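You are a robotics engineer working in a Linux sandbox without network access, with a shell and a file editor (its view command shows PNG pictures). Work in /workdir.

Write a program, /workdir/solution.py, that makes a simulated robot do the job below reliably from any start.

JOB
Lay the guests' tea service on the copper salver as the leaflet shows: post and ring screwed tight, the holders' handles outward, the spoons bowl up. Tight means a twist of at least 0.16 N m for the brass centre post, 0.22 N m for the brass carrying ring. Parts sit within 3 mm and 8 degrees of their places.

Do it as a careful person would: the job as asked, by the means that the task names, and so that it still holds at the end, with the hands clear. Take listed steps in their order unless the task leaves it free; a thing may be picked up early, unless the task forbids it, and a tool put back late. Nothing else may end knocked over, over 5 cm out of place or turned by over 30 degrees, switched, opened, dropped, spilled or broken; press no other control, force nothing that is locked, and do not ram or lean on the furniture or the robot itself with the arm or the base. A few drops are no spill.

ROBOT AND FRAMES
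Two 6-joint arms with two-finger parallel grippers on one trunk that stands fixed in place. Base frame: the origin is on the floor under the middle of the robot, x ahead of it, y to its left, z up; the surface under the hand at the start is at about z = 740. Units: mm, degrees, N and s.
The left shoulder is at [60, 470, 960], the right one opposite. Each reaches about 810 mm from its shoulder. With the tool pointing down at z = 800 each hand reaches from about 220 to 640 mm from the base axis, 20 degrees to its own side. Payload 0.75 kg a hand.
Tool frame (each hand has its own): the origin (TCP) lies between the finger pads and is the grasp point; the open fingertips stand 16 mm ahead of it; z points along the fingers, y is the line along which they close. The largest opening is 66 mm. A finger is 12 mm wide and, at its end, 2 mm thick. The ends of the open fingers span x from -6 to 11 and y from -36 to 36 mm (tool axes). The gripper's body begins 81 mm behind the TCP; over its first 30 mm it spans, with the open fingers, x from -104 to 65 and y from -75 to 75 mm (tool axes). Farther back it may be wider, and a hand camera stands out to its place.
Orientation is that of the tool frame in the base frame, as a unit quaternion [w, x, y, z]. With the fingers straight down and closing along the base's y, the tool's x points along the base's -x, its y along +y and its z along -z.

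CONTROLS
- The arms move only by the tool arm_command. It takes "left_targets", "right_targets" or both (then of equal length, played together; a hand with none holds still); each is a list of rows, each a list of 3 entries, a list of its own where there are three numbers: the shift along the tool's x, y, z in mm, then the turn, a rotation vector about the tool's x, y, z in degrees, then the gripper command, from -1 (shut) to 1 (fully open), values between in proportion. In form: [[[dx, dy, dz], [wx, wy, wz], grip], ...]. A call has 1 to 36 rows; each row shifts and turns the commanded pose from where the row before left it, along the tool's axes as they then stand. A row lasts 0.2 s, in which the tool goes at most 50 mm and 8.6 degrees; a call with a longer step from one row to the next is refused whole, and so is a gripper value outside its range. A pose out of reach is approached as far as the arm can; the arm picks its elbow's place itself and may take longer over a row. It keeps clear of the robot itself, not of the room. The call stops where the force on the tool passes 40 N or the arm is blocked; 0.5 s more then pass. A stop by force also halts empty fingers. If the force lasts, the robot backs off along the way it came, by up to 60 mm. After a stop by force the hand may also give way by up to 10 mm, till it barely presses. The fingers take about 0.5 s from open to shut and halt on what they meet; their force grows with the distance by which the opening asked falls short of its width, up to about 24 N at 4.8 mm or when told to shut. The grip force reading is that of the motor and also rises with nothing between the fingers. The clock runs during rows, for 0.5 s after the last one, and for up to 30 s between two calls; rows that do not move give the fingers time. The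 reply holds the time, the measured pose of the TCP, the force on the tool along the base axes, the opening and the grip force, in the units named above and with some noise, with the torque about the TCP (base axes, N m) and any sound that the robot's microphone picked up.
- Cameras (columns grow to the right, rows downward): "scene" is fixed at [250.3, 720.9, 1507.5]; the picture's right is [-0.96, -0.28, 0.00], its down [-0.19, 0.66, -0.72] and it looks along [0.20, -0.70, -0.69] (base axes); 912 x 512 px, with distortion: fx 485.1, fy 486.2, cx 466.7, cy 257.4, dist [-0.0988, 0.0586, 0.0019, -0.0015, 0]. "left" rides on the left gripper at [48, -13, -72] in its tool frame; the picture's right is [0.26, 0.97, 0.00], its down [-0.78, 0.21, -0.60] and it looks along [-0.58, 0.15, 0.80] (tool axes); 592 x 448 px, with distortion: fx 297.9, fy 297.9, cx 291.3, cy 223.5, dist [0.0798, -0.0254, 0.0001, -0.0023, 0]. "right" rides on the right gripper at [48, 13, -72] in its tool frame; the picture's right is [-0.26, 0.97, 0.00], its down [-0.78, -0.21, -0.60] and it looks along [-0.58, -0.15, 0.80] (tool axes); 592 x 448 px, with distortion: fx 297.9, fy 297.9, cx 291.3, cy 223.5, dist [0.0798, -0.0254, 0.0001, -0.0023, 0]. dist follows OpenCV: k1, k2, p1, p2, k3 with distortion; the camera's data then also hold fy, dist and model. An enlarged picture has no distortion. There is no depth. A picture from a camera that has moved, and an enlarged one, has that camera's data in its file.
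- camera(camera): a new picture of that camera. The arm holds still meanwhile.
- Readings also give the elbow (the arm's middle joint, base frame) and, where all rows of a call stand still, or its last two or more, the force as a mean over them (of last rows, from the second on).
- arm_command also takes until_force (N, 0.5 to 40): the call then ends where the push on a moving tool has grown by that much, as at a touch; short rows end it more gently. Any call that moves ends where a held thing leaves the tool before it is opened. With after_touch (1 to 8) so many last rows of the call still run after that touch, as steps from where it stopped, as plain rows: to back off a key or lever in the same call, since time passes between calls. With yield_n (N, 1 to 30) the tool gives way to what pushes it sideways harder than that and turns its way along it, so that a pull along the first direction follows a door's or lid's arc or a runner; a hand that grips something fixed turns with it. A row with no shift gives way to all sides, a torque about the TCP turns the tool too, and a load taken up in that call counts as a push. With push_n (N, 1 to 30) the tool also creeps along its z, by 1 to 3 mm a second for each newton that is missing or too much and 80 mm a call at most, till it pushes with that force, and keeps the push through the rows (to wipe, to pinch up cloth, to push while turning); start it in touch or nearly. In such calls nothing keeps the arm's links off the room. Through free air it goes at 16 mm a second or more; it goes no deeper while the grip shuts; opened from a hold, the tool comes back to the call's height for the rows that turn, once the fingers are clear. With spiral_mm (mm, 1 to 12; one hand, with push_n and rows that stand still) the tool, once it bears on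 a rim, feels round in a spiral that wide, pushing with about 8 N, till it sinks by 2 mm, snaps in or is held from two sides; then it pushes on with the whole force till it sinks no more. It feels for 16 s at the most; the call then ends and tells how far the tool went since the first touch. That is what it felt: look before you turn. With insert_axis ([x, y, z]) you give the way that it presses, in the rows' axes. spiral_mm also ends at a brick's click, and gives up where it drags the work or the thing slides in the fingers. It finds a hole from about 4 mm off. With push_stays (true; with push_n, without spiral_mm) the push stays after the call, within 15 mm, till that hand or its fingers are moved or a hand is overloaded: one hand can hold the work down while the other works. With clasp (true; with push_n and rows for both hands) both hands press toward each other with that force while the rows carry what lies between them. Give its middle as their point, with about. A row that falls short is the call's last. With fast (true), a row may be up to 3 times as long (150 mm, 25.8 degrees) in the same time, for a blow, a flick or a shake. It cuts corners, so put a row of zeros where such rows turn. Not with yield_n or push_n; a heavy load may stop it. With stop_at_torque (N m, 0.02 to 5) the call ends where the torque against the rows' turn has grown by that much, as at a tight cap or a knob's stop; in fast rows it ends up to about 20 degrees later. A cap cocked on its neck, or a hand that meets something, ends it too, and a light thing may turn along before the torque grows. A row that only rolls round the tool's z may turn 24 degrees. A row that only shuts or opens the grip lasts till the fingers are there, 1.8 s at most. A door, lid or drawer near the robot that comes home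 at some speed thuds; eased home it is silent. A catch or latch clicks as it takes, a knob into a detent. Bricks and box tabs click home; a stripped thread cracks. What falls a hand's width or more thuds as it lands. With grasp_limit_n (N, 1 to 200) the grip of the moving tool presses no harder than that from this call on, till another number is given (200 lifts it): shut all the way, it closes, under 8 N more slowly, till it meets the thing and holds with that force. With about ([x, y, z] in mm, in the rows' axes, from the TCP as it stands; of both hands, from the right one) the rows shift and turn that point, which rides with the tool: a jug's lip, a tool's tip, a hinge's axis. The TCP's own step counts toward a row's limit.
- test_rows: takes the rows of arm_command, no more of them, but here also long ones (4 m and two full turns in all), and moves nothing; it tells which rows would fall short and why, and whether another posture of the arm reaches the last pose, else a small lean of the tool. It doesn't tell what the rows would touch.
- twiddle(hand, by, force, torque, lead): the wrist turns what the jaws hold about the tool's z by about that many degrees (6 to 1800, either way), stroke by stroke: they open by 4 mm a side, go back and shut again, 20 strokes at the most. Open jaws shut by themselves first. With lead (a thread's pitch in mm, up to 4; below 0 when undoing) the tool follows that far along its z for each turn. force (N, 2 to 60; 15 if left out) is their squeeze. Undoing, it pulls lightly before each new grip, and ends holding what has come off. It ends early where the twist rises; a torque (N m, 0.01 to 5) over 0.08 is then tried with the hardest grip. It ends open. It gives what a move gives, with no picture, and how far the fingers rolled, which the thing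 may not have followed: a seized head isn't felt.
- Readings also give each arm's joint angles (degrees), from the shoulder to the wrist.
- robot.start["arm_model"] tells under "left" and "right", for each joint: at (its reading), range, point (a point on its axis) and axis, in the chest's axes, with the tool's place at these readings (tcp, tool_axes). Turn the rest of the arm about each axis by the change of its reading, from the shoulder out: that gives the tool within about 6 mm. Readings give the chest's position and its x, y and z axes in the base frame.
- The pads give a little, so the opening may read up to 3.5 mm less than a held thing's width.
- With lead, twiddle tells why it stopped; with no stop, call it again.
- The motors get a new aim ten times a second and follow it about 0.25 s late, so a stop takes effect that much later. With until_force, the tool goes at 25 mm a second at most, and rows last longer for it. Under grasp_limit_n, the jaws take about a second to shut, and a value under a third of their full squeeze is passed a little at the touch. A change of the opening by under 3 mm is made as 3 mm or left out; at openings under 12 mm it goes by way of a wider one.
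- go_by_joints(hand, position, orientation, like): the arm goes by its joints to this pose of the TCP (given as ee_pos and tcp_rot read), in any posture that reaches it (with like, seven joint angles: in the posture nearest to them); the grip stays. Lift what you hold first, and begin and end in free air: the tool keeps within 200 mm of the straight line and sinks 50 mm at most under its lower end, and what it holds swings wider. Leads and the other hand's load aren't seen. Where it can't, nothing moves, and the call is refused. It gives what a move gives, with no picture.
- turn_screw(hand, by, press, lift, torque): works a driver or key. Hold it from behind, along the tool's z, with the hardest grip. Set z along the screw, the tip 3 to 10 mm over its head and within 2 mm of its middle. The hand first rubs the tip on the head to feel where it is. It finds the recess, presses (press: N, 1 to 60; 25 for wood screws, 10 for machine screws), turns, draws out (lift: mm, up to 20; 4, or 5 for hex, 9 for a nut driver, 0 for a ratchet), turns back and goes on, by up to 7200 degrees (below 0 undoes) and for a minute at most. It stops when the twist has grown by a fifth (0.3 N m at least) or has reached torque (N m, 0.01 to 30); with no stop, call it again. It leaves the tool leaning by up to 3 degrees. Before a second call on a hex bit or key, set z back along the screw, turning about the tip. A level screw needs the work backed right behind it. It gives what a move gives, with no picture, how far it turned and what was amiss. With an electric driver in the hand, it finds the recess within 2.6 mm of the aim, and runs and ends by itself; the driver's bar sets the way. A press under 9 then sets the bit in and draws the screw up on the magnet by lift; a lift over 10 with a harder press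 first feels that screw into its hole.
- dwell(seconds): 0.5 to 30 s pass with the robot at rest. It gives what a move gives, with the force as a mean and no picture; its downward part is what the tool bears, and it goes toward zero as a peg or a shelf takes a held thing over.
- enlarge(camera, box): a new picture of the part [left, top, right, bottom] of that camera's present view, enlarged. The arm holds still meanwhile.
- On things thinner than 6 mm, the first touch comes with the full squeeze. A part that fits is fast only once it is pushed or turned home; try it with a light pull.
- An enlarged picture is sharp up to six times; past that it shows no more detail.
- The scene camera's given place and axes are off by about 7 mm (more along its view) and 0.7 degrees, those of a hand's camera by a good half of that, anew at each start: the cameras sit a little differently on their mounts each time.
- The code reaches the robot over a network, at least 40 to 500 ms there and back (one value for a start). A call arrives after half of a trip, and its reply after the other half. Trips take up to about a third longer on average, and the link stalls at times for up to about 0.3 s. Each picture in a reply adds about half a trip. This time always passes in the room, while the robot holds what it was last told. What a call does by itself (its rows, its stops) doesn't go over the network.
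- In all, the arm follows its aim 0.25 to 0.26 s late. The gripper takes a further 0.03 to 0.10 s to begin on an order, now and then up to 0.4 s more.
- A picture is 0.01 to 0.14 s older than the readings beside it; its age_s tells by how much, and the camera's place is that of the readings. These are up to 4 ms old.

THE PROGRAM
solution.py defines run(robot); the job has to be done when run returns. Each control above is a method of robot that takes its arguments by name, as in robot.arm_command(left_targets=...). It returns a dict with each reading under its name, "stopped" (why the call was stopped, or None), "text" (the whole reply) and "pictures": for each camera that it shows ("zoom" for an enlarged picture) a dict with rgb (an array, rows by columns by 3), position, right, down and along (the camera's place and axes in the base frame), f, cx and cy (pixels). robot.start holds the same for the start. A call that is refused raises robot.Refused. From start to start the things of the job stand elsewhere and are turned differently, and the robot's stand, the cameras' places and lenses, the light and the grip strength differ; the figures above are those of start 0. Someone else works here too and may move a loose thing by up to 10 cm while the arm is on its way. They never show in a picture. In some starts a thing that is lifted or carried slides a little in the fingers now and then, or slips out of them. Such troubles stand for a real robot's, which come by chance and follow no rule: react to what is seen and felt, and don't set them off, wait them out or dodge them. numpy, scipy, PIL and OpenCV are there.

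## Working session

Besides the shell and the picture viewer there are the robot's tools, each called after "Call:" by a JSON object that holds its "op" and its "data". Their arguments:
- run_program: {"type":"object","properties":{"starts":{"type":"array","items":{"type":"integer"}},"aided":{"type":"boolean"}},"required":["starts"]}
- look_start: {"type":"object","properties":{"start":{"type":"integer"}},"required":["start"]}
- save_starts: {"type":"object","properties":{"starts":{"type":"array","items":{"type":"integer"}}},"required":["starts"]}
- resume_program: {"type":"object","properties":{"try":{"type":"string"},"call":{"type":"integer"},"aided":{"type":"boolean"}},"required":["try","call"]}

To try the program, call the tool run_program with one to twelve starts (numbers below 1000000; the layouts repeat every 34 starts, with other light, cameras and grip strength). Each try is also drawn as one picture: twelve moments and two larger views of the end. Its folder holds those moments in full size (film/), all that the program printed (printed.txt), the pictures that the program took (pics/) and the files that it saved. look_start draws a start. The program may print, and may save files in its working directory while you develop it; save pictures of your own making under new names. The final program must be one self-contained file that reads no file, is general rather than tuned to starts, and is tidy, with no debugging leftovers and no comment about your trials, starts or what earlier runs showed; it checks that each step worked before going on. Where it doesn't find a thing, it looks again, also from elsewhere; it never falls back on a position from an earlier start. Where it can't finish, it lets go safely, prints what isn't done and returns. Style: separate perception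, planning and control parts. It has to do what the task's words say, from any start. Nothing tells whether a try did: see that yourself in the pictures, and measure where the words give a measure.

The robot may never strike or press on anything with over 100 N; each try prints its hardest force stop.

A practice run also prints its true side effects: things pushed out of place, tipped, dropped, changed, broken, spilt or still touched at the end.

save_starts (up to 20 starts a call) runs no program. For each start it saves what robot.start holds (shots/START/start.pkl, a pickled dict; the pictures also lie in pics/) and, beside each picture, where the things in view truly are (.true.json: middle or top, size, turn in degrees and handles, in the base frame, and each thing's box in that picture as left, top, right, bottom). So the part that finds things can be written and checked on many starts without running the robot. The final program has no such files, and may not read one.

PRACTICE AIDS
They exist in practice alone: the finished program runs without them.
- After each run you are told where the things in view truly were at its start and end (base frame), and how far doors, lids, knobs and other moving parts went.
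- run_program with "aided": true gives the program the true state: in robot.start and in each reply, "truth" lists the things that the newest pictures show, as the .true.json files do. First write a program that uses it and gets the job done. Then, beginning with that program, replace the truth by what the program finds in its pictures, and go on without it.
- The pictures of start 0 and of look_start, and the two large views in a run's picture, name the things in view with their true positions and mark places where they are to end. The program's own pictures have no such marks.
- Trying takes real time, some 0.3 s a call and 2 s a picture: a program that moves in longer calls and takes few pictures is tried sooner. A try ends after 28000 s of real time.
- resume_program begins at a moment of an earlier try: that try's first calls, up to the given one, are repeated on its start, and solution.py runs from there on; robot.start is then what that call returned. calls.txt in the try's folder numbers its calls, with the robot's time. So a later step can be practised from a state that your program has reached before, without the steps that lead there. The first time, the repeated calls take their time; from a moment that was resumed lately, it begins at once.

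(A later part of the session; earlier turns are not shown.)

```bash
cd /workdir; sed -n 1,330p src/d_planning.py
```

```text
# ======================================================================================================================
# Planning
# ======================================================================================================================

JOINT_LOW = np.array([-130, -95, 24, -110, 9, -166]) * DEG
JOINT_HIGH = np.array([130, 69, 166, 110, 121, 166]) * DEG
JOINT_EASE = np.array([10, 6, 22, 50, 23, 20]) * DEG       # nearer than this to a limit, a posture is less welcome
LONGEST_SPAN, EASY_SPAN = 600.0, 592.0                      # from the shoulder to the wrist
EASY_EFFORT, MOST_EFFORT = 10.2, 11.9                       # N m; between these the shoulder lifts only slowly
CARRY_HEIGHT = 852.0                                        # over all loose things but the post, wherever they may be
HOVER = 12.0                                                # over the rim that a thing is put into
RELAY_COST = 4.0                                            # of setting a thing down and taking it anew
CLOSE_COST = 8.0                                            # of a pose that leaves next to no room


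def strain(joints):
    """A cost that grows towards the limits of the joints; infinite beyond them."""
    room = np.minimum(joints - JOINT_LOW, JOINT_HIGH - joints)
    return np.where(np.all(room > 0, -1), np.sum(np.maximum(1 - room / JOINT_EASE, 0) ** 2, -1), np.inf)


def within_reach(hand, tools, point=np.zeros(3), span=LONGEST_SPAN):
    """The tool pose(s), leaned about a point of the tool as far as the arm's length demands, and those leans."""
    pivot = carry(tools, point)
    to_wrist, to_shoulder = wrist_of(tools) - pivot, SHOULDER[hand] - pivot
    a, b = norm(to_wrist), norm(to_shoulder)
    lean = np.maximum(np.arccos(np.clip(np.sum(to_wrist * to_shoulder, -1) / (a * b), -1, 1))
                      - np.arccos(np.clip((a * a + b * b - span ** 2) / (2 * a * b), -1, 1)), 0)
    return turned_about(pivot, unit(np.cross(to_wrist, to_shoulder)) * lean[..., None]) @ tools, lean


def between(start, end, count):
    """Poses along the straight way from one pose to another, both included."""
    share = np.linspace(0, 1, count)[:, None]
    poses = start @ to_pose(share * to_step(inverse(start) @ end))
    poses[:, :3, 3] = start[:3, 3] + share * (end[:3, 3] - start[:3, 3])
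    return poses


class Clutter:
    """All that the arm has to keep clear of: a height map grown by several margins, and the column on the salver.

    The column's dish overhangs, so it is kept as a table of distances by radius and height instead. `close` is the
    cost of going very close to things.
    """

    STEP, LOW, SIZE = 2.5, np.array([0.0, -700.0]), np.array([400, 640])
    MARGINS = (0, 2.5, 5, 7.5, 10, 15)

    def __init__(self, world, without=None, unseen=0.0, close=CLOSE_COST):
        self.finger_costs = np.array([np.inf, close, 2, 0.8, 0.3, 0.1, 0])          # by the number of margins that are kept
        self.body_costs = np.array([np.inf, np.inf, close, 3, 1.2, 0.4, 0])
        mat, salver = world.calibration.mat(), world.calibration.salver()
        column = [thing for thing in world.others(without) if thing.place is not None and thing.kind in (POST, DISH, RING)]
        self.axis, free = salver[:3, 3].astype(np.float32), np.ones((64, 220), np.uint8)
        for thing in column:
            free[self.column_cells(carry(thing.pose, thing.kind.fine_skin))] = 0
        self.column = cv2.distanceTransform(free, cv2.DIST_L2, 5)
        cells = np.column_stack(grid(*(low + self.STEP * np.arange(size) for low, size in zip(self.LOW, self.SIZE)), [0]))
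        tops = np.maximum(self.surroundings(world, cells), unseen)
        points = np.vstack([carry(salver, SALVER_SKIN), carry(mat, MAT_SKIN)] + [
            carry(thing.pose, thing.kind.skin) for thing in world.others(without) if thing not in column])
        np.maximum.at(tops, self.cells(points), points[:, 2])
        tops, ground = (layer.reshape(self.SIZE).astype(np.float32) for layer in (tops, world.level(cells)))
        self.maps = []
        for margin in self.MARGINS:
            disc = cv2.getStructuringElement(cv2.MORPH_ELLIPSE, (2 * int(margin / self.STEP) + 1,) * 2)
            self.maps.append(np.maximum(cv2.dilate(tops, disc) + margin, cv2.dilate(ground, disc) + 0.4 * margin - 1.2).ravel())

    @staticmethod
    def surroundings(world, cells):
        """The heights of the robot's own stand, of the leaflet, and of what else may stand behind the mat."""
        back = inverse(world.calibration.mat())
        x, y, _ = carry(back, cells).T
        beside = [points[:, 1].min() - 12 for points in (carry(back @ thing.pose, thing.kind.hull) for thing in world.things)
                  if points[:, 0].max() > LEAFLET_FOOT and points[:, 1].min() > 100]
        leaflet = (x > LEAFLET_FOOT) & (y > LEAFLET_SPAN[0]) & (y < min(beside + [LEAFLET_SPAN[1]]))
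        return np.max([np.where(leaflet, np.minimum(TABLE_Z + 2.5 * (x - LEAFLET_FOOT), 1020), 0),
                       np.where((x > LEAFLET_FOOT - 15) & (y <= LEAFLET_SPAN[0] - 100), TABLE_Z + 50, 0),
                       np.where(cells[:, 0] < 178, 838, 0)]
                      + [np.where(norm(cells[:, :2] - shoulder[:2]) < 95, 1030, 0) for shoulder in SHOULDER.values()], 0)

    def keep_off(self, hand, joints, distance):
        """Adds an arm, with all that lies under it and so far about it."""
        frames, taken = joint_frames(hand, joints), np.zeros(self.SIZE, np.uint8)
        corners = np.array([(frames[i][1::-1, 3] - self.LOW[::-1]) / self.STEP for i in (2, 3, 6)], np.int32)
        cv2.polylines(taken, [corners], False, 1, int(2 * distance / self.STEP))
        self.maps = [np.where(taken.ravel(), np.float32(np.inf), heights) for heights in self.maps]
        return self

    def cells(self, points):
        i, j = (np.clip((points[..., axis] - np.float32(self.LOW[axis])) * np.float32(1 / self.STEP) + np.float32(0.5),
                        0, int(self.SIZE[axis]) - 1).astype(np.int32) for axis in (X, Y))
        return i * int(self.SIZE[1]) + j

    def column_cells(self, points):
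        x, y, z = (points[..., axis] - self.axis[axis] for axis in (X, Y, Z))
        return np.minimum(np.sqrt(x * x + y * y) + 0.5, 63).astype(np.int32), np.clip(z + 0.5, 0, 219).astype(np.int32)

    def margins_kept(self, points, sag=0.0):
        """For each set of points, how many of the margins all of them keep."""
        cells, heights = self.cells(points), points[..., 2] - np.float32(sag)
        kept, live = np.full(len(points), len(self.maps)), np.arange(len(points))
        for heightmap in self.maps[::-1]:
            live = live[np.any(heights[live] < heightmap[cells[live]], 1)]
            kept[live] -= 1
        gap = self.column[self.column_cells(points[kept > 0])].min(1, initial=99)
        kept[kept > 0] = np.minimum(kept[kept > 0], np.searchsorted(self.MARGINS, gap - 1))
        return kept

    def room(self, hand, joints, openings, load=np.zeros((0, 3)), stride=1):
        """The margins that the fingers and their load keep, and those that the rest of the arm keeps."""
        frames = joint_frames(hand, joints)
        tools = frames[-1].astype(np.float32)
        finger, kept = FINGER_SKIN[::stride].astype(np.float32), []
        for side in (1, -1):
            moved = tools @ shift(y=side * np.broadcast_to(openings, len(tools)) / 2).astype(np.float32)
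            kept.append(self.margins_kept(carry(moved, finger * np.float32([1, side, 1]))))
        kept.append(self.margins_kept(carry(tools, load.astype(np.float32))))
        body = np.concatenate([carry(tools, BODY_SKIN[hand][::stride].astype(np.float32)),
                               carry(frames[3].astype(np.float32), FOREARM_SKIN[::stride].astype(np.float32))], 1)
        return np.min(kept, 0), self.margins_kept(body, 3.0)

    def cost(self, hand, joints, openings):
        costs = np.zeros(len(joints))
        for stride in (13, 1):
            live = np.isfinite(costs)
            fingers, body = self.room(hand, joints[live], openings[live], stride=stride)
            costs[live] = self.finger_costs[fingers] + self.body_costs[body]
        return costs


class Grasp:
    """One or many ways to hold a thing: the tool's pose in the thing's frame, and what goes with it.

    The fingers come from `back` behind it with that `opening`, pass the thing's side for the last `depth` of the way,
    and close to the `width`. `mass` is that of the thing.
    """

    def __init__(self, *fields):
        self.fields = [np.asarray(field) for field in fields]
        self.pose, self.width, self.opening, self.back, self.depth, self.cost, self.mass = self.fields

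    def __getitem__(self, index):
        return Grasp(*(field[index] for field in self.fields))

    def shifted_to(self, pose):
        return Grasp(pose, *self.fields[1:])

    def suits(self, gap):
        """Whether the fingers may stand at that gap in this grasp; their pads give, and so does a wide thing."""
        return 0.94 * self.width - 4.7 < gap < self.width + 3

    @property
    def runout(self):
        """How far the thing is from turning true when the wrist rolls; infinite for a hoop that is held edge to edge."""
        point, along = self.pose[..., :3, 3], self.pose[..., :3, 2]
        return np.where(self.width < 30, norm(point[..., :2] + 4 * along[..., :2]) + 60 * (np.pi - tilt_of(self.pose)), np.inf)

    @property
    def coaxial(self):
        return self.runout < 2


def touches(kind, pose, opening, margin):
    """Whether the gripper at a pose in the thing's frame comes within the margin of the thing."""
    points = carry(inverse(pose), kind.skin).astype(np.float32)
    near = on_finger(points[(np.abs(points[:, 0]) < 32) & (points[:, 2] < FINGERTIP + 3)], opening)
    return (FINGER.contains(near[near[:, 1] > -3], margin).any()
            or any(body.contains(points[points[:, 2] < -62], 6).any() for body in GRIPPER_BODY.values()))


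@functools.cache
def grasps_of(kind):
    """The grasps in which only the pads touch a thing of the kind; for a round one, those with one heading."""
    pitches = np.r_[np.arange(-60, 61, 5), 68, 76, np.arange(90, 271, 18), -76, -68] * DEG
    rows = []
    for site in kind.sites:
        opening = site.opening
        nearby = kind.fine_skin[norm(kind.fine_skin - site.point) < opening / 2 + 35]
        for heading, pitch in itertools.product(site.headings, pitches):
            poses = (shift(*site.point) @ turn(Z, heading - np.pi / 2) @ shift(np.arange(-6, 7, 2) if site.slack else [0])
                     @ turn(Y, np.pi + pitch) @ shift(-site.aside, 0, site.depth - FINGERTIP))
            (width, middle), pose = min(((pinch(carry(inverse(pose), nearby), opening), pose) for pose in poses),
                                        key=lambda option: option[0][0])
            pose = pose @ shift(y=middle * (site.slack > 0))
            if width < site.width + site.slack + 0.5 and not any(touches(kind, pose @ shift(z=-gap), opening, 1.5) for gap in (0, 25)):
                back = max(40, FINGERTIP + 15 - carry(inverse(pose), kind.hull)[:, 2].min())
                cost = site.hold + site.swivel * abs(wrap(pitch))
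                rows.append((pose, max(width, site.width), opening, back, site.depth + 8, cost, kind.mass))
    return Grasp(*zip(*rows))


def handling_costs(clutter, hand, poses, grasps, depth):
    """The cost of taking a thing from each of the poses, or of leaving it there, with each of the grasps.

    `depth` is how far the thing has to move straight up or down there.
    """
    tools = poses[:, None] @ grasps.pose
    costs = np.where(tools[..., 2, 2] < -0.15, 0.3 * (1 + tools[..., 2, 2]) + 2 * np.abs(tools[..., 2, 1]), np.inf)
    live = np.nonzero(np.isfinite(costs))
    joints = joints_for(hand, within_reach(hand, tools[live])[0])
    efforts = effort(hand, joints, grasps.mass[live[1]])
    costs[live] += strain(joints) + np.where(efforts < MOST_EFFORT, 2 * np.maximum(efforts - EASY_EFFORT, 0), np.inf)
    for share_back, rise, most_lean in ((0, 0, 2), (0, depth, 3), (0, depth + HOVER, 5), (0.5, 0, 4), (1, 0, 8)):
        live = np.nonzero(np.isfinite(costs))
        for part in np.array_split(np.arange(len(live[0])), len(live[0]) // 500 + 1):
            index = live[0][part], live[1][part]
            station, lean = within_reach(hand, shift(z=rise) @ tools[index] @ shift(z=-share_back * grasps.back[index[1]]))
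            joints = joints_for(hand, station)
            cost = np.where(lean < most_lean * DEG, 0.2 * strain(joints) + lean / (most_lean * DEG), np.inf)
            fine = np.isfinite(cost)
            if (rise != depth or not rise) and fine.any():
                cost[fine] += (0.4 if share_back or rise else 1) * clutter.cost(hand, joints[fine], grasps.opening[index[1]][fine])
            costs[index] += cost
    return costs


class Place:
    """Where a thing may be put: its pose, the turns about its axis that will do, with their costs, and its depth.

    A thing with a `foot` of some radius may be let go slightly tipped, and then settles by itself. On a thread,
    `skew_cost` is that of a grasp that won't do for screwing.
    """

    def __init__(self, pose, depth=0.0, spins=(0.0,), spin_costs=0.0, name=None, skew_cost=0.0, foot=0.0):
        self.pose, self.depth, self.name, self.skew_cost, self.foot = pose, depth, name, skew_cost, foot
        self.poses, self.pose_costs = pose @ turn(Z, spins), np.broadcast_to(spin_costs, len(spins))

    def allow_tipping(self):
        tips = shift(z=self.foot * np.sin(TIP)) @ turn(Z, circle(6)) @ turn(X, TIP) @ turn(Z, -circle(6))
        self.poses = np.vstack([self.poses, *(self.pose @ tips[:, None] @ inverse(self.pose) @ self.poses)])
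        self.pose_costs, self.foot = np.concatenate([self.pose_costs] + 6 * [self.pose_costs + 1.0]), 0.0

    def costs(self, clutter, hand, grasps):
        costs = handling_costs(clutter, hand, self.poses, grasps, self.depth) + self.pose_costs[:, None]
        return costs + np.where(grasps.coaxial, 0, self.skew_cost)


TIP = 5 * DEG
FEET = {HOLDER: 20.0, GLASS: 17.5, LID: 29.0}
ANY_SPIN = circle(24)
DEPTHS = {POST: 10.0, DISH: 44.0, RING: 10.0, HOLDER: 7.0, GLASS: 22.0, LID: 6.0, SPOON: 40.0}


def places_for(world, kind):
    """The places of a kind on the salver, from the hardest to reach to the easiest.

    A thing that goes into another one is aimed halfway between its true place and the other's mouth.
    """
    poses, below = world.calibration.salver() @ LAYOUT[kind], {GLASS: HOLDER, LID: GLASS}.get(kind)
    for thing in world.of_kind(below):
        if thing.place is not None:
            poses[thing.place, :2, 3] = (poses[thing.place, :2, 3] + carry(thing.pose, below.height * UP)[:2]) / 2
    spins = np.zeros(1) if kind is HOLDER else circle(24 if kind.period else 48)
    spin_costs = 0.8 * np.abs(wrap(spins - SPOON_SPIN, np.pi)) * (kind is SPOON)
    places = [Place(pose, DEPTHS[kind], spins, spin_costs, name, 2.5 * (kind in TIGHT), FEET.get(kind, 0.0))
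              for name, pose in enumerate(poses)]
    shoulders = [SHOULDER["right"]] if kind is SPOON else SHOULDER.values()
    return sorted(places, key=lambda place: -min(norm(place.pose[:2, 3] - shoulder[:2]) for shoulder in shoulders))


def origin_of(world, thing):
    """The place that a thing is to be taken from. An upright spoon turns a little to suit the fingers."""
    kind = thing.kind
    if thing.socketed:
        spins = np.arange(-75, 91, 15) * DEG
        return Place(thing.pose, DEPTHS[kind], spins, 1.5 * spins ** 2)
    return Place(thing.pose, DEPTHS[kind] * world.on_salver(thing), (0.0,) if kind.period else ANY_SPIN,
                 skew_cost=0 if thing.place is None else np.inf)


def free_spots(world, thing, radius):
    """Spots on the mat with so much room about them, apart from the thing; those first that both hands reach."""
    mat, salver = world.calibration.mat(), world.calibration.salver()
    others = np.vstack([carry(other.pose, other.kind.hull) for other in world.others(thing)] + [carry(mat, MAT_SKIN)])
    spots = carry(mat, np.column_stack(grid(*(np.arange(low + radius + 4, high - radius - 4, 12)
                                              for low, high in MAT_EXTENT.T), [0])))
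    free = np.minimum(cKDTree(others[:, :2]).query(spots[:, :2])[0], norm(spots[:, :2] - salver[:2, 3]) - SALVER_RADIUS)
    farthest = np.max([norm(spots[:, :2] - shoulder[:2]) for shoulder in SHOULDER.values()], 0)
    order = np.argsort(farthest - 3 * np.minimum(free - radius, 45))
    chosen = []
    for spot in spots[order[free[order] > radius + 10]]:
        if len(chosen) < 12 and all(norm(spot - other) > 50 for other in chosen):
            chosen.append(spot)
    return np.reshape(chosen, (-1, 3))


def stopovers(world, thing, lean=0):
    """Free places where the thing may be set down with that lean, to be taken anew."""
    kind = thing.kind
    if lean:
        spots = free_spots(world, thing, kind.shape.radius)[:4]
        return [Place(pose, 0.0, (0.0,) if kind.period else ANY_SPIN)
                for pose in stood(kind, rest_turns(kind, lean)[::5], spots, spots[:, 2]).reshape(-1, 4, 4)]
    if kind is SPOON:
        return [Place(pose, DEPTHS[kind], ANY_SPIN) for pose in world.empty_sockets()]
    return [Place(shift(*spot), 0.0, circle(12) if kind.period else ANY_SPIN)
            for spot in free_spots(world, thing, norm(kind.hull[:, :2]).max())]


def last_resorts(world, thing, pose):
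    """The place that a held thing came from, and free places where it may be left with the lean that it has at the pose."""
    spots, turns = free_spots(world, thing, thing.kind.shape.radius), turn(Z, circle(8)) @ shift(*-pose[:3, 3]) @ pose
    return [origin_of(world, thing)] + [Place(pose) for pose in stood(thing.kind, turns, spots, spots[:, 2]).reshape(-1, 4, 4)]


class Transfer:
    """A plan to take a thing with one hand and put it down; `via` is the place, if that isn't yet its own."""

    def __init__(self, cost, thing=None, hand=None, via=None, grasp_costs=None, tipping=False):
        self.cost, self.thing, self.hand, self.via, self.grasp_costs = cost, thing, hand, via, grasp_costs
        self.tipping, self.grasp = tipping, None

    def misgivings(self):
        """The costs that a failure with the chosen grasp adds to all grasps, most to those like it."""
        if self.grasp is None:
            return 1.0
        steps = to_step(inverse(self.grasp.pose) @ grasps_of(self.thing.kind).pose)
        return 0.3 + 1.2 * np.exp(-norm(steps[:, :3]) / 15 - norm(steps[:, 3:]) / (25 * DEG))


def plan_transfer(world, things, place, penalties, close):
    """The best way to bring one of the things to the place, or at least nearer to it; None if there is none.

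    `penalties` maps a thing and a hand to the cost of each grasp that earlier failures add; `close` is as for Clutter.
    """
    kind = things[0].kind
```

```bash
cd /workdir; sed -n 330,492p src/d_planning.py; sed -n '/^def make_spoon/,/^def /p' src/b_models.py
```

```text
    kind = things[0].kind
    grasps, clutters = grasps_of(kind), {thing: Clutter(world, thing, close=close) for thing in things}
    taking = {(thing, hand): origin_of(world, thing).costs(clutters[thing], hand, grasps).min(0) + grasps.cost
              + penalties.get((thing, hand), 0) for thing in things for hand in SIDE}
    ease = {thing: min(taking[thing, hand].min() for hand in SIDE) for thing in things}
    things = sorted((thing for thing in things if np.isfinite(ease[thing])), key=ease.get)
    if not things:
        return None
    if kind is SPOON:
        # A spoon in a tube bars the way to the stands behind it, so the awkward ones go first.
        things = [max(things, key=ease.get)]
    clutter = clutters[things[0]] if len(things) == 1 else Clutter(world, close=close)
    leaving = {hand: place.costs(clutter, hand, grasps).min(0) for hand in SIDE}
    tipping = place.foot and min((costs + grasps.cost).min() for costs in leaving.values()) > 2.5
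    if tipping:
        place.allow_tipping()
        leaving = {hand: place.costs(clutter, hand, grasps).min(0) for hand in SIDE}
    best = min((Transfer((taking[thing, hand] + leaving[hand]).min(), thing, hand, None, leaving[hand], tipping)
                for thing in things for hand in SIDE), key=lambda plan: plan.cost)
    for thing in things:
        if ease[thing] + RELAY_COST > best.cost or thing.place is not None:
            break
        for via in stopovers(world, thing):
            there = {hand: via.costs(clutters[thing], hand, grasps) for hand in SIDE}
            if not kind.period:
                there = {hand: costs.min(0, keepdims=True) for hand, costs in there.items()}
            onward = np.min([(there[hand] + leaving[hand] + grasps.cost).min(1) for hand in SIDE], 0)
            for hand in SIDE:
                totals = (there[hand] + taking[thing, hand]).min(1) + onward + RELAY_COST
                if totals.min() < best.cost:
                    spin = totals.argmin()
                    stop = Place(via.poses[spin], via.depth) if kind.period else via
                    best = Transfer(totals.min(), thing, hand, stop, there[hand][spin])
            if best.cost < 2 * RELAY_COST:
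                return best
    if np.isfinite(best.cost):
        return best
    return plan_righting(world, things, taking, clutters) if things[0].place is None else None


def plan_righting(world, things, taking, clutters):
    """A transfer that leaves one of the things upright, or else lying so that it can be set upright; or None."""
    kind = things[0].kind
    best, grasps = Transfer(np.inf), grasps_of(kind)
    from_the_top = np.where(tilt_of(grasps.pose) > (117 - kind.rights_from) * DEG, grasps.cost, np.inf)
    for thing in things:
        for lean in sorted({kind.rights_from, *kind.rests}):
            for via in stopovers(world, thing, lean) if lean < min(tilt_of(thing.pose) / DEG + 10, 140) else ():
                if norm(via.pose[:2, 3] - thing.pose[:2, 3]) < 30 and not lean or best.cost < lean / 10:
                    continue
                there = {hand: via.costs(clutters[thing], hand, grasps).min(0) for hand in SIDE}
                onward = min((costs + from_the_top).min() for costs in there.values()) + lean / 10
                best = min([best] + [Transfer((there[hand] + taking[thing, hand]).min() + onward, thing, hand, via, there[hand])
                                     for hand in SIDE], key=lambda plan: plan.cost)
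    return best if np.isfinite(best.cost) else None


def plan_grip(world, plan, penalty, near=None):
    """The grasp for a transfer and the tool's pose for it, if need be near a given one; None if there is none."""
    origin, grasps = origin_of(world, plan.thing), grasps_of(plan.thing.kind)
    costs = origin.costs(Clutter(world, plan.thing), plan.hand, grasps) + grasps.cost + plan.grasp_costs + penalty
    tools = origin.poses[:, None] @ grasps.pose
    if near is not None:
        costs += 4 * norm(to_step(inverse(near) @ tools)[..., 3:]) + 0.02 * norm(tools[..., :3, 3] - near[:3, 3])
    spin, index = np.unravel_index(costs.argmin(), costs.shape)
    return (index, tools[spin, index]) if np.isfinite(costs.min()) else None


def plan_release(clutter, hand, grasp, places, near=None):
    """The first of the places that a held thing can be put in, and its pose there; None if there is none."""
    for place in places:
        costs = place.costs(clutter, hand, grasp[None])[:, 0]
        if near is not None:
            costs += 4 * norm(to_step(inverse(near) @ place.poses @ grasp.pose)[..., 3:])
        if np.isfinite(costs.min()):
            return place, place.poses[costs.argmin()]
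    return None


def rising(hand, joints, lift):
    """The joint angles along a straight lift; the tool leans where the arm would be too short."""
    start = tool_pose(hand, joints)
    span = np.linspace(max(norm(wrist_of(start) - SHOULDER[hand]), EASY_SPAN), EASY_SPAN, 12)
    tools = within_reach(hand, shift(*np.linspace(np.zeros(3), lift, 12).T) @ start, span=span)[0]
    way = np.unwrap(np.vstack([joints, joints_for(hand, tools)[1:]]), axis=0)
    way = way[:np.argmax(np.r_[np.isnan(way).any(1), True])]
    return np.clip(way, np.minimum(JOINT_LOW, joints), np.maximum(JOINT_HIGH, joints))


def plan_route(clutter, hand, start, goal, opening, load=np.zeros((0, 3)), lowest=CARRY_HEIGHT):
    """Legs of joint angles from start to goal: up, across and down, as low as is free; None if no height is."""
    def kept(leg):
        return np.minimum(*clutter.room(hand, leg, opening, load))

    def way_up(joints, height):
        tool = tool_pose(hand, joints)
        rise = max(0, height - carry(tool, np.vstack([[0, opening / 2, FINGERTIP], [0, -opening / 2, FINGERTIP], load]))[:, 2].min())
        drifts = np.zeros(2), 0.3 * unit(tool[:2, 3] - clutter.axis[:2]), -0.6 * tool[:2, 2]
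        ways = [rising(hand, joints, rise * np.r_[drift, 1]) for drift in drifts]
        way, margins = max(((way, kept(way)) for way in ways), key=lambda option: (option[1].min(), option[1].mean()))
        return way if margins.min() >= min(margins[0], 4) else None

    for height in np.arange(lowest, 1130, 22) if np.isfinite(goal).all() else ():
        up, down = way_up(start, height), way_up(goal, height)
        if up is not None and down is not None:
            across = np.linspace(up[-1], down[-1], int(np.abs(down[-1] - up[-1]).max() / (1.5 * DEG)) + 3)
            if kept(across).min() == len(clutter.MARGINS):
                return [up, across, down[::-1]]
    return None


SIGHT_SPAN, SIGHT_CELLS = np.array([0.88, 0.66]), 41        # the tangents of half the cameras' angles of view


@functools.cache
def sight_of(hand):
    """Which directions of a hand's camera the open fingers leave free."""
    rays = np.column_stack(grid(*(np.linspace(-span, span, SIGHT_CELLS) for span in SIGHT_SPAN), [1]))
    hidden = fingers_hide(carry(CAMERA_MOUNT[hand], 300 * rays), CAMERA_MOUNT[hand][:3, 3], FULL_OPENING, 5)
    return np.pad(~hidden.reshape(SIGHT_CELLS, SIGHT_CELLS)[1:-1, 1:-1], 1)


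def coverage(hand, cameras, spots):
    """How well, from 0 to 1, a camera at each of the poses shows what stands at each of the spots."""
    shown = 1
    for height in (0, 45):
        ahead = carry(inverse(cameras), spots + height * UP)
        slant = ahead[..., :2] / np.maximum(ahead[..., 2:], 1) / SIGHT_SPAN
        index = np.round((np.clip(slant, -1, 1) + 1) * (SIGHT_CELLS - 1) / 2).astype(int)
        shown = shown * sight_of(hand)[index[..., 0], index[..., 1]]
    distance = norm(spots - cameras[..., None, :3, 3])
    steepness = (cameras[..., None, 2, 3] - spots[:, 2]) / distance
    return shown * np.clip((450 - distance) / 170, 0, 1) * np.clip((steepness - 0.45) / 0.25, 0, 1)


def viewpoints(clutter, hand, targets, slants, distances):
    """Random poses of a hand's camera from which it looks at the targets, with their postures; only those that are free."""
    azimuth, spin, slant, distance = RANDOM.uniform(*np.array([(0, 2 * np.pi), (0, 2 * np.pi), slants, distances]).T,
                                                    (len(targets), 4)).T
    cameras = (shift(*targets.T) @ turn(Z, azimuth) @ turn(Y, np.pi + slant) @ turn(Z, spin) @ shift(z=-distance)
               @ turn(X, -20 * DEG))
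    postures = joints_for(hand, cameras @ inverse(CAMERA_MOUNT[hand]))
    live = np.flatnonzero(strain(postures) < 0.5)[:600]
    live = live[np.minimum(*clutter.room(hand, postures[live], FULL_OPENING)) == len(clutter.MARGINS)]
    return cameras[live], postures[live]


def plan_look(clutter, hand, joints, spots, needs, earlier):
    """The posture whose picture does most for the spots' needs, and its gain.

    It keeps away from the places of the earlier views' cameras.
    """
    targets = spots[RANDOM.choice(len(spots), 5000, p=needs / needs.sum())]
    cameras, postures = viewpoints(clutter, hand, targets, (0, 0.8), (220, 340))
    if not len(cameras):
        return None, 0.0
    gains = coverage(hand, cameras, spots) @ needs
    merits = gains * (1 - 0.05 * np.abs(postures - joints).max(1))
    for view in earlier:
        merits *= np.clip(norm(cameras[:, :3, 3] - view.camera[:3, 3]) / 120, 0.3, 1)
    return postures[merits.argmax()], gains[merits.argmax()]


def make_spoon():
    angle = np.linspace(0, np.pi / 2, 6)
    back = np.column_stack([9.3 * np.sin(angle), -4.6 * np.cos(angle)])
    bowl = Piece(np.vstack([back, back[::-1] * [0.93, 0.85]]),
                 shift(0, 2.6, 89.6) @ turn(X, -np.pi / 2) @ np.diag([1, 1.645, 1, 1]), crease=50 * DEG)
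    stem = [(4.07, 0), (3.8, 45), (2.0, 73.6)]
    lines = [line((sx * r0, sy * 1.1, z0), (sx * r1, sy * 1.1, z1), ((sx, 0, 0), (0, sy, 0)), False)
             for (r0, z0), (r1, z1) in zip(stem, stem[1:]) for sx in (1, -1) for sy in (1, -1)]
    lines += [line((-3.6, sy * 1.1, 0), (3.6, sy * 1.1, 0), (-UP, (0, sy, 0)), False) for sy in (1, -1)]
    angle = np.linspace(-np.pi / 2, np.pi / 2, 11)
    bulk = [Piece(np.column_stack([9.3 * np.cos(angle), 89.6 + 15.3 * np.sin(angle)]), np.diag([1, 0.25, 1, 1])),
            Piece(stem, np.diag([1, 0.3, 1, 1]))]
    sites = [Site((0, 0, 90), 4.8, FLAT, 10, spare=27), Site((0, 0, 92), 4.8, FLAT, 5, 1.0, spare=27),
             *(Site((0, 0, 55), 7.2, (0, np.pi), 0.8, 6.0, aside=aside, spare=20) for aside in (-0.8, 7.7))]
    return Kind("spoon", 4, [bowl], sites, (0, 90), np.pi, lines, bulk, 0.02)


FLAT = (np.pi / 2, -np.pi / 2)      # the headings that pinch a thing in the x-z plane by its faces
STANDS = shift(144.6, -135.0 - 42.0 * np.arange(4))
SEATS = turn(Z, circle(4)) @ shift(80, 0, SALVER_FLOOR)
TUBES = turn(Z, circle(4) + np.pi / 4) @ shift(94, 0, SALVER_FLOOR) @ turn(Z, np.pi / 2)
MAT, SALVER = make_mat(), make_salver()
MAT_SKIN, SALVER_SKIN = (np.vstack([piece.skin(4.5) for piece in shape.pieces]) for shape in (MAT, SALVER))
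SALVER_SKIN = SALVER_SKIN[SALVER_SKIN[:, 2] > SALVER_FLOOR + 1]
SPOON_SPIN = 0.0        # the leaflet turns the hollow of each bowl along a radius of the salver
POST, DISH, RING, HOLDER = make_post(), make_dish(), make_ring(), make_holder()
GLASS, LID, SPOON = make_glass(), make_lid(), make_spoon()
# The leaflet: where the things of each kind go in the salver's frame, in the order of its steps.
LAYOUT = {POST: shift(z=[12]), DISH: shift(z=[92]), RING: shift(z=[126]), HOLDER: SEATS, GLASS: SEATS @ shift(z=13),
          LID: SEATS @ shift(z=93.2), SPOON: TUBES}
KINDS = tuple(LAYOUT)
TIGHT = {POST: 0.16, RING: 0.22}        # N m
THREAD_DEPTH = 5.0                      # from where a thread takes hold to where it is home
GLASS_BAND = carry(turn(Z, circle(40)), [28.0, 0, 83.8])
HANDLE_SPINS = wrap(circle(240))
HANDLES, HOLDER_CUP = make_handles(HANDLE_SPINS), Shape(HOLDER.shape.pieces[:1])
```

```bash
cd /workdir; cat src/e_control.py; cd dev; cat t80.py
```

```text
# ======================================================================================================================
# Control
# ======================================================================================================================

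ROW_TIME, MOST_ROWS = 0.2, 36
ROW_SHIFT, ROW_TURN, ROW_ROLL = 47.0, 8.3 * DEG, 23 * DEG       # the most that is asked of one row
BRISK, STEADY, SLOW = 190.0, 70.0, 22.0     # speeds of the tool in mm/s; a turn counts by the arc at TURN_RADIUS
TURN_RADIUS = 300.0
TCP = np.zeros(3)
LIGHT_GRIP, FULL_GRIP = 6.0, 200.0          # limits to the fingers' force, in N


class Setback(Exception):
    """A step has not gone as planned."""


def strides(hand, way):
    """How far the tool shifts between each two postures of a way, and how far it or any joint turns."""
    tools = tool_pose(hand, way)
    steps = to_step(inverse(tools[:-1]) @ tools[1:])
    return norm(steps[:, :3]), np.maximum(norm(steps[:, 3:]), np.abs(np.diff(way, axis=0)).max(1))


class Arm:
    """One arm, whose soft joints sag under their load and come to rest anywhere in a band about their aim.

    The aim therefore leads each joint by the edge of that band in its direction of travel. `reading` and `aim` are in
    the motors' terms, `joints` and `tool` in those of the room. `mass` is that of what the hand holds.
    """

    SAG = np.array([0, 0.15, 0.118, 0.65, 0.3, 0]) * DEG            # for each N m of load
    PLAY = np.array([0.15, 0.17, 0.33, 0.15, 0.18, 0.17]) * DEG     # half the band without a load
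    DRAG = np.array([0, 0.085, 0, 0, 0, 0]) * DEG                   # what each N m of load adds to that
    STIR = 0.025 * DEG          # the least change of a joint that is asked for
    JERK = 0.35 * DEG           # the wrist's joints can't make smaller steps than this

    def __init__(self, robot, hand, calibration):
        self.robot, self.hand, self.calibration = robot, hand, calibration
        self.signs = np.where([True, False, False, True, False, True], -SIDE[hand], 1)
        self.aim, self.command, self.trim = None, None, np.eye(4)
        self.opening, self.grip, self.mass = FULL_OPENING, FULL_GRIP, 0.0
        self.note(robot.start)

    def note(self, reply):
        """Takes the readings of a reply. The joint angles are coarse, so the tool's pose is used to refine them."""
        self.readings = {key[len(self.hand) + 1:]: value for key, value in reply.items() if key.startswith(self.hand)}
        self.gap, self.stopped = self.readings["finger_gap"], reply["stopped"]
        coarse = np.array(self.readings["joint angles"])[[0, 1, 3, 4, 5, 6]] * DEG * self.signs
        tool = tool_pose(self.hand, coarse)
        spin = Rotation.from_quat(np.roll(self.readings["tcp_rot"], -1)) * Rotation.from_matrix(tool[:3, :3]).inv()
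        weights = 1 / np.r_[np.full(3, 0.12), np.full(3, 0.06 * DEG), np.full(6, 0.03 * DEG)]
        rates = np.vstack([jacobian(self.hand, coarse, tool[:3, 3]), np.eye(6)]) * weights[:, None]
        errors = np.r_[self.readings["ee_pos"] - tool[:3, 3], spin.as_rotvec(), np.zeros(6)] * weights
        self.reading = coarse + np.linalg.lstsq(rates, errors, rcond=None)[0]

    @property
    def empty(self):
        """Whether the fingers have shut on nothing."""
        return self.gap < 0.5

    @property
    def joints(self):
        return self.reading + self.calibration.joint_errors(self.hand, self.reading)

    @property
    def tool(self):
        return self.trim @ tool_pose(self.hand, self.joints)

    def call(self, control, **arguments):
        try:
            return getattr(self.robot, control)(**arguments)
        except self.robot.Refused as refusal:
            self.aim = None
            raise Setback(f"the {self.hand} arm refused: {refusal}") from refusal

    def picture(self):
        picture = self.call("enlarge", camera=self.hand, box=[0, 0, 592, 448])["pictures"]["zoom"]
        return View(self.hand, picture, self.reading, self.gap)

    def agree_with(self, view):
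        """Takes the view's word for where the tool is, as long as the arm stays near."""
        self.trim = view.tool @ inverse(tool_pose(self.hand, self.joints))

    def anchor(self):
        """Makes the aim known again, by an absolute move to where the arm stands."""
        aim = self.aim_for(self.reading)
        pose = tool_pose(self.hand, aim)
        self.note(self.call("go_by_joints", hand=self.hand, position=pose[:3, 3].tolist(), like=self.readings["joint angles"],
                            orientation=np.roll(Rotation.from_matrix(pose[:3, :3]).as_quat(), 1).tolist()))
        self.aim, self.command = aim, pose

    def send(self, aims):
        """Commands the joint angles, in a row or more each. The robot takes rounded rows, so each makes up for the last."""
        if self.aim is None:
            self.anchor()
        aims = np.vstack([self.aim, aims])
        shifts, turns = strides(self.hand, aims)
        counts = np.maximum(shifts / ROW_SHIFT, turns / np.where(np.diff(aims, axis=0)[:, :5].any(1), ROW_TURN, ROW_ROLL))
        aims = np.vstack([np.linspace(one, other, int(count) + 2)[1:] for one, other, count in zip(aims, aims[1:], counts)])
        for first in range(0, len(aims), MOST_ROWS):
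            part, rows = aims[first:first + MOST_ROWS], []
            for pose in tool_pose(self.hand, part):
                step = to_step(inverse(self.command) @ pose)
                rows.append([step[:3].round(1).tolist(), (step[3:] / DEG).round(2).tolist(),
                             float(2 * self.opening / FULL_OPENING - 1)])
                self.command = self.command @ to_pose(np.r_[rows[-1][0], np.multiply(rows[-1][1], DEG)])
            self.note(self.call("arm_command", grasp_limit_n=self.grip, **{f"{self.hand}_targets": rows}))
            self.aim = None if self.stopped else part[-1]
            if self.stopped:
                raise Setback(f"the {self.hand} arm was stopped: {self.stopped}")

    def aim_for(self, reading, lead=0.0):
        """The aim at which the joints stand at the reading: in the middle of their bands, or so many half bands on."""
        torques = weight_torques(self.hand, reading)
        return reading - self.SAG * torques + lead * (self.PLAY + self.DRAG * np.abs(torques))

    def follow(self, way, speed, pressing=False, urge=1.0):
        """Moves along a way of joint angles, easing in and out; `urge` scales the lead of the aims.

        Unless it is pressing on something, the arm ends with its aims in the middle of their bands, where the joints
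        don't creep.
        """
        way = np.vstack([self.joints, way])
        shifts, turns = strides(self.hand, way)
        lifting = np.interp(effort(self.hand, way[1:], self.mass), [EASY_EFFORT, MOST_EFFORT], [BRISK, 0.5 * SLOW])
        lifts = -np.diff(way[:, 1]) * lever_of(self.hand, way[1:])
        travel = np.r_[0, np.cumsum(np.max([shifts, TURN_RADIUS * turns, lifts * np.where(lifting < speed, speed / lifting, 0)], 0))]
        ramp = 3 if travel[-1] > 4 * speed * ROW_TIME else 1
        count = int(travel[-1] / (speed * ROW_TIME)) + ramp
        pace = np.minimum(np.minimum(np.arange(count), np.arange(count)[::-1]) + 1, ramp)
        way = np.column_stack([np.interp(travel[-1] * np.cumsum(pace) / pace.sum(), travel, joint) for joint in way.T])
        reached, headings, aims = self.reading, np.zeros(6), []
        for goal in way - self.calibration.joint_errors(self.hand, way - self.joints + self.reading):
            moving = np.abs(goal - reached) > self.STIR
            headings, reached = np.where(moving, np.sign(goal - reached), headings), np.where(moving, goal, reached)
            aims.append(self.aim_for(reached, urge * headings))
        self.send(aims if pressing else aims + [aims[-1], self.aim_for(reached)])

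    def way_along(self, tools, point=TCP, stiffness=JERK):
        """Joint angles that take a point of the tool along with the poses.

        A joint of the wrist that would move less than `stiffness` stays, and the arm makes up for it.
        """
        tools = inverse(self.trim) @ tools
        way = np.unwrap(np.vstack([self.joints, joints_for(self.hand, within_reach(self.hand, tools, point)[0])]), axis=0)[1:]
        if not np.isfinite(way).all():
            raise Setback(f"the {self.hand} arm can't reach")
        still = 3 + np.flatnonzero(np.abs(way - self.joints).max(0)[3:] < stiffness)
        way[:, still] = self.joints[still]
        for joints, goal in zip(way, carry(tools, point)):
            for _ in range(2):
                at = carry(tool_pose(self.hand, joints), point)
                joints[:3] += np.linalg.solve(jacobian(self.hand, joints, at)[:3, :3], goal - at)
        return way

    def slide(self, tool, speed=STEADY, point=TCP, stiffness=JERK, pressing=False):
        """Moves straight to a pose of the tool."""
        count = int(norm(tool[:3, 3] - self.tool[:3, 3]) / 4) + 3
        self.follow(self.way_along(between(self.tool, tool, count)[1:], point, stiffness), speed, pressing)

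    def shortfall(self, tool, point, outward_tolerance):
        """The changes of waist, shoulder and elbow that bring a point of the tool to its place, and what each is worth.

        Their worths are the shifts sideways, in height and outward; the elbow stays if its own is within the tolerance.
        """
        change = (self.way_along(tool[None], point, np.inf)[0] - self.joints)[:3]
        waist, shoulder, elbow = jacobian(self.hand, self.joints, carry(self.tool, point))[:3, :3].T
        levers = norm(np.array([waist, shoulder, elbow - shoulder * elbow[2] / shoulder[2]]))
        if abs(change[2]) * levers[2] < outward_tolerance:
            change[1:] = change[1] + change[2] * elbow[2] / shoulder[2], 0
        return change, np.abs(change) * levers

    def settle(self, tool, point=TCP, tolerances=(0.7, 1.2, 0.7)):
        """Brings a point of the tool to its place, to within the tolerances sideways, in height and outward.

        For the last bit the shoulder moves on its own, as it shakes the other joints loose.
        """
        urge, asked = np.ones(6), np.zeros(6)
        for _ in range(8):
            change, worths = self.shortfall(tool, point, tolerances[2])
            due = worths > tolerances
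            if not due.any():
                return
            half_band = self.aim_for(self.reading, 1) - self.aim_for(self.reading)
            urge[:3] += np.clip(0.5 * change * np.sign(asked[:3]) / half_band[:3], -0.2, 0.2)
            asked[:3] = change * ([0, 1, 0] if due[1] and abs(change[2]) < 0.6 * DEG else due)
            self.follow(self.joints + asked, SLOW, urge=urge)

    def dip(self, tool, point, beyond):
        """Lowers a point of the tool onto its place, and `beyond` it, by the shoulder alone, which is the truest way."""
        self.settle(tool, point, (0.35, np.inf, 0.4))
        goal = self.joints
        goal[1] += self.shortfall(tool, point, np.inf)[0][1] + beyond / lever_of(self.hand, goal)
        self.follow(goal, SLOW, pressing=True)

    def twist(self, posture, angle, force):
        """Rolls the hand on, while the arm keeps a posture and presses down with about that force. Returns the torque."""
        aim = self.aim_for(posture, np.eye(6)[1])
        aim[1] += self.SAG[1] * force * lever_of(self.hand, posture) / 1000
        aim[5] = self.aim[5] + angle
        self.send([aim])
        return self.readings["torque"][2]

    def roll(self, angle):
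        """Rolls the free hand about its own axis."""
        self.send(self.aim_for(self.reading) + np.outer([0, angle], np.eye(6)[5]))

    def relax(self):
        """Stops pressing on whatever the hand touches."""
        self.send([self.aim_for(self.reading)])

    def set_opening(self, opening, mass=0.0, grip=FULL_GRIP):
        """Opens or shuts the fingers; `mass` is that of what they then hold."""
        self.opening, self.grip, self.mass = opening, grip, mass
        self.send([self.aim_for(self.reading) if self.aim is None else self.aim])
import re,glob,sys
import numpy as np
for d in sorted(glob.glob('/workdir/runs/03[468]_*')):
    L=open(d+'/out.txt').read().split('\n'); last=None; lowered=False; sp=False
    for i,l in enumerate(L):
        m=re.match(r'\[(\d+) .*held spoon (.*)',l)
        if m:
            f=re.search(r'foot \[([^\]]*)\]',l); c=re.search(r'sup (\S+) pre (\S+) \[([^\]]*)\]',l)
            if f: foot=np.array(f.group(1).split(),float)
            last=(m.group(1),'NS' if not f else 'ok',c.group(1),c.group(2),c.group(3))
            if lowered: out+=f' | after {last[1]} {last[4]} '+(str(re.search(r'dfoot \[([^\]]*)\]',l).group(1).split()) if f else '')
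        if 'FILL' in l: lowered=False; sp='spoon' in l
        if 'LOWER short' in l and sp and last:
            if lowered: print(out)
            out=f"{d[-11:]} {last[0]:>4} {last[1]} th {np.degrees(np.arctan2(foot[0],foot[2])):4.0f} y {foot[1]:5.1f} s{last[2]} p{last[3]} [{last[4]}] short {l.split()[-1]}"; lowered=True
            if float(l.split()[-1])>3: print(out); lowered=False
        if 'LOWER beside' in l and lowered: out+=' '+l.split('beside')[1]
        if lowered and ('PLACE spoon' in l or 'SETBACK' in l or 'release' in l): print(re.sub(r'\s+',' ',out).replace("'",''), 'SB' if 'SETBACK' in l else ''); lowered=False
```

```bash
cd /workdir; grep -E "^\[(116[0-9]|117[0-9]|118[0-5]) .*locate" runs/039_start68/out.txt | cut -c1-200; cd dev; cat show.py; python3 show.py 039_start68 1165 1166 1162 1184 1181 1185
```

```text
[1163 2179s 281c]  locate left True mat [486.09  67.14  -0.39 -21.63  19.81   1.6 ] trim [-0.12  0.06 -0.2   0.15  0.   -0.01] tool [298. 172. 973.]
[1165 2188s 283c]  locate left True mat [486.12  67.08  -0.39 -21.63  19.81   1.59] trim [-0.33 -0.14  0.15 -0.03  0.01 -0.  ] tool [446. 225. 980.]
[1166 2188s 284c]  locate right True mat [486.14  67.16  -0.38 -21.59  19.82   1.59] trim [ 0.09  0.02 -0.08 -0.01 -0.09  0.05] tool [398.  17. 910.]
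[1178 2208s 286c]  locate right True mat [486.09  67.1   -0.38 -21.56  19.82   1.59] trim [-0.14  0.09 -0.07  0.06  0.12 -0.08] tool [407.  18. 910.]
[1182 2221s 287c]  locate left True mat [485.92  67.1   -0.34 -21.59  19.82   1.59] trim [ 1.12  0.02 -1.38  0.02 -0.23  0.01] tool [254. 150. 978.]
[1184 2231s 290c]  locate left True mat [485.87  67.01  -0.31 -21.59  19.84   1.58] trim [-0.2  -0.31 -0.12 -0.03  0.06 -0.02] tool [476. 278. 959.]
[1185 2231s 291c]  locate right True mat [485.86  67.    -0.31 -21.56  19.88   1.59] trim [-0.11  0.   -0.61  0.04 -0.04 -0.01] tool [398.  15. 909.]
from rp import *
r=sys.argv[1]; ims=[]; k=float(os.environ.get('K',1.3))
for n in sys.argv[2:]:
    w,v,held=look(r,int(n)); items=world_items(w)
    if held:
        ih=fit_held(w,[v],*held); items.append((held[0].shape,v.tool@(held[1] if ih is None else ih),(0,0,255) if ih is None else (0,255,255)))
    im=overlay(v,v.rgb,[] if os.environ.get('RAW') else items,k); cv2.putText(im,n,(5,25),0,.9,(0,0,255),2); ims.append(im)
montage(ims,'/workdir/v/m.png',int(os.environ.get('C',2)))Traceback (most recent call last):
  File "/workdir/dev/show.py", line 4, in <module>
    w,v,held=look(r,int(n)); items=world_items(w)
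             ~~~~^^^^^^^^^^
  File "/workdir/dev/rp.py", line 9, in look
    d=rundir(r); cal,things,held,hand,joints,opening,f,c,*bs=load(f'{d}/look_{n}.pkl')
                                                             ~~~~^^^^^^^^^^^^^^^^^^^^^
  File "<string>", line 16, in load
FileNotFoundError: [Errno 2] No such file or directory: '/workdir/runs/039_start68/look_1162.pkl'
```

```bash
cd /workdir/dev; python3 show.py 039_start68 1163 1165 1166 1184
```

```text
(no output)
```

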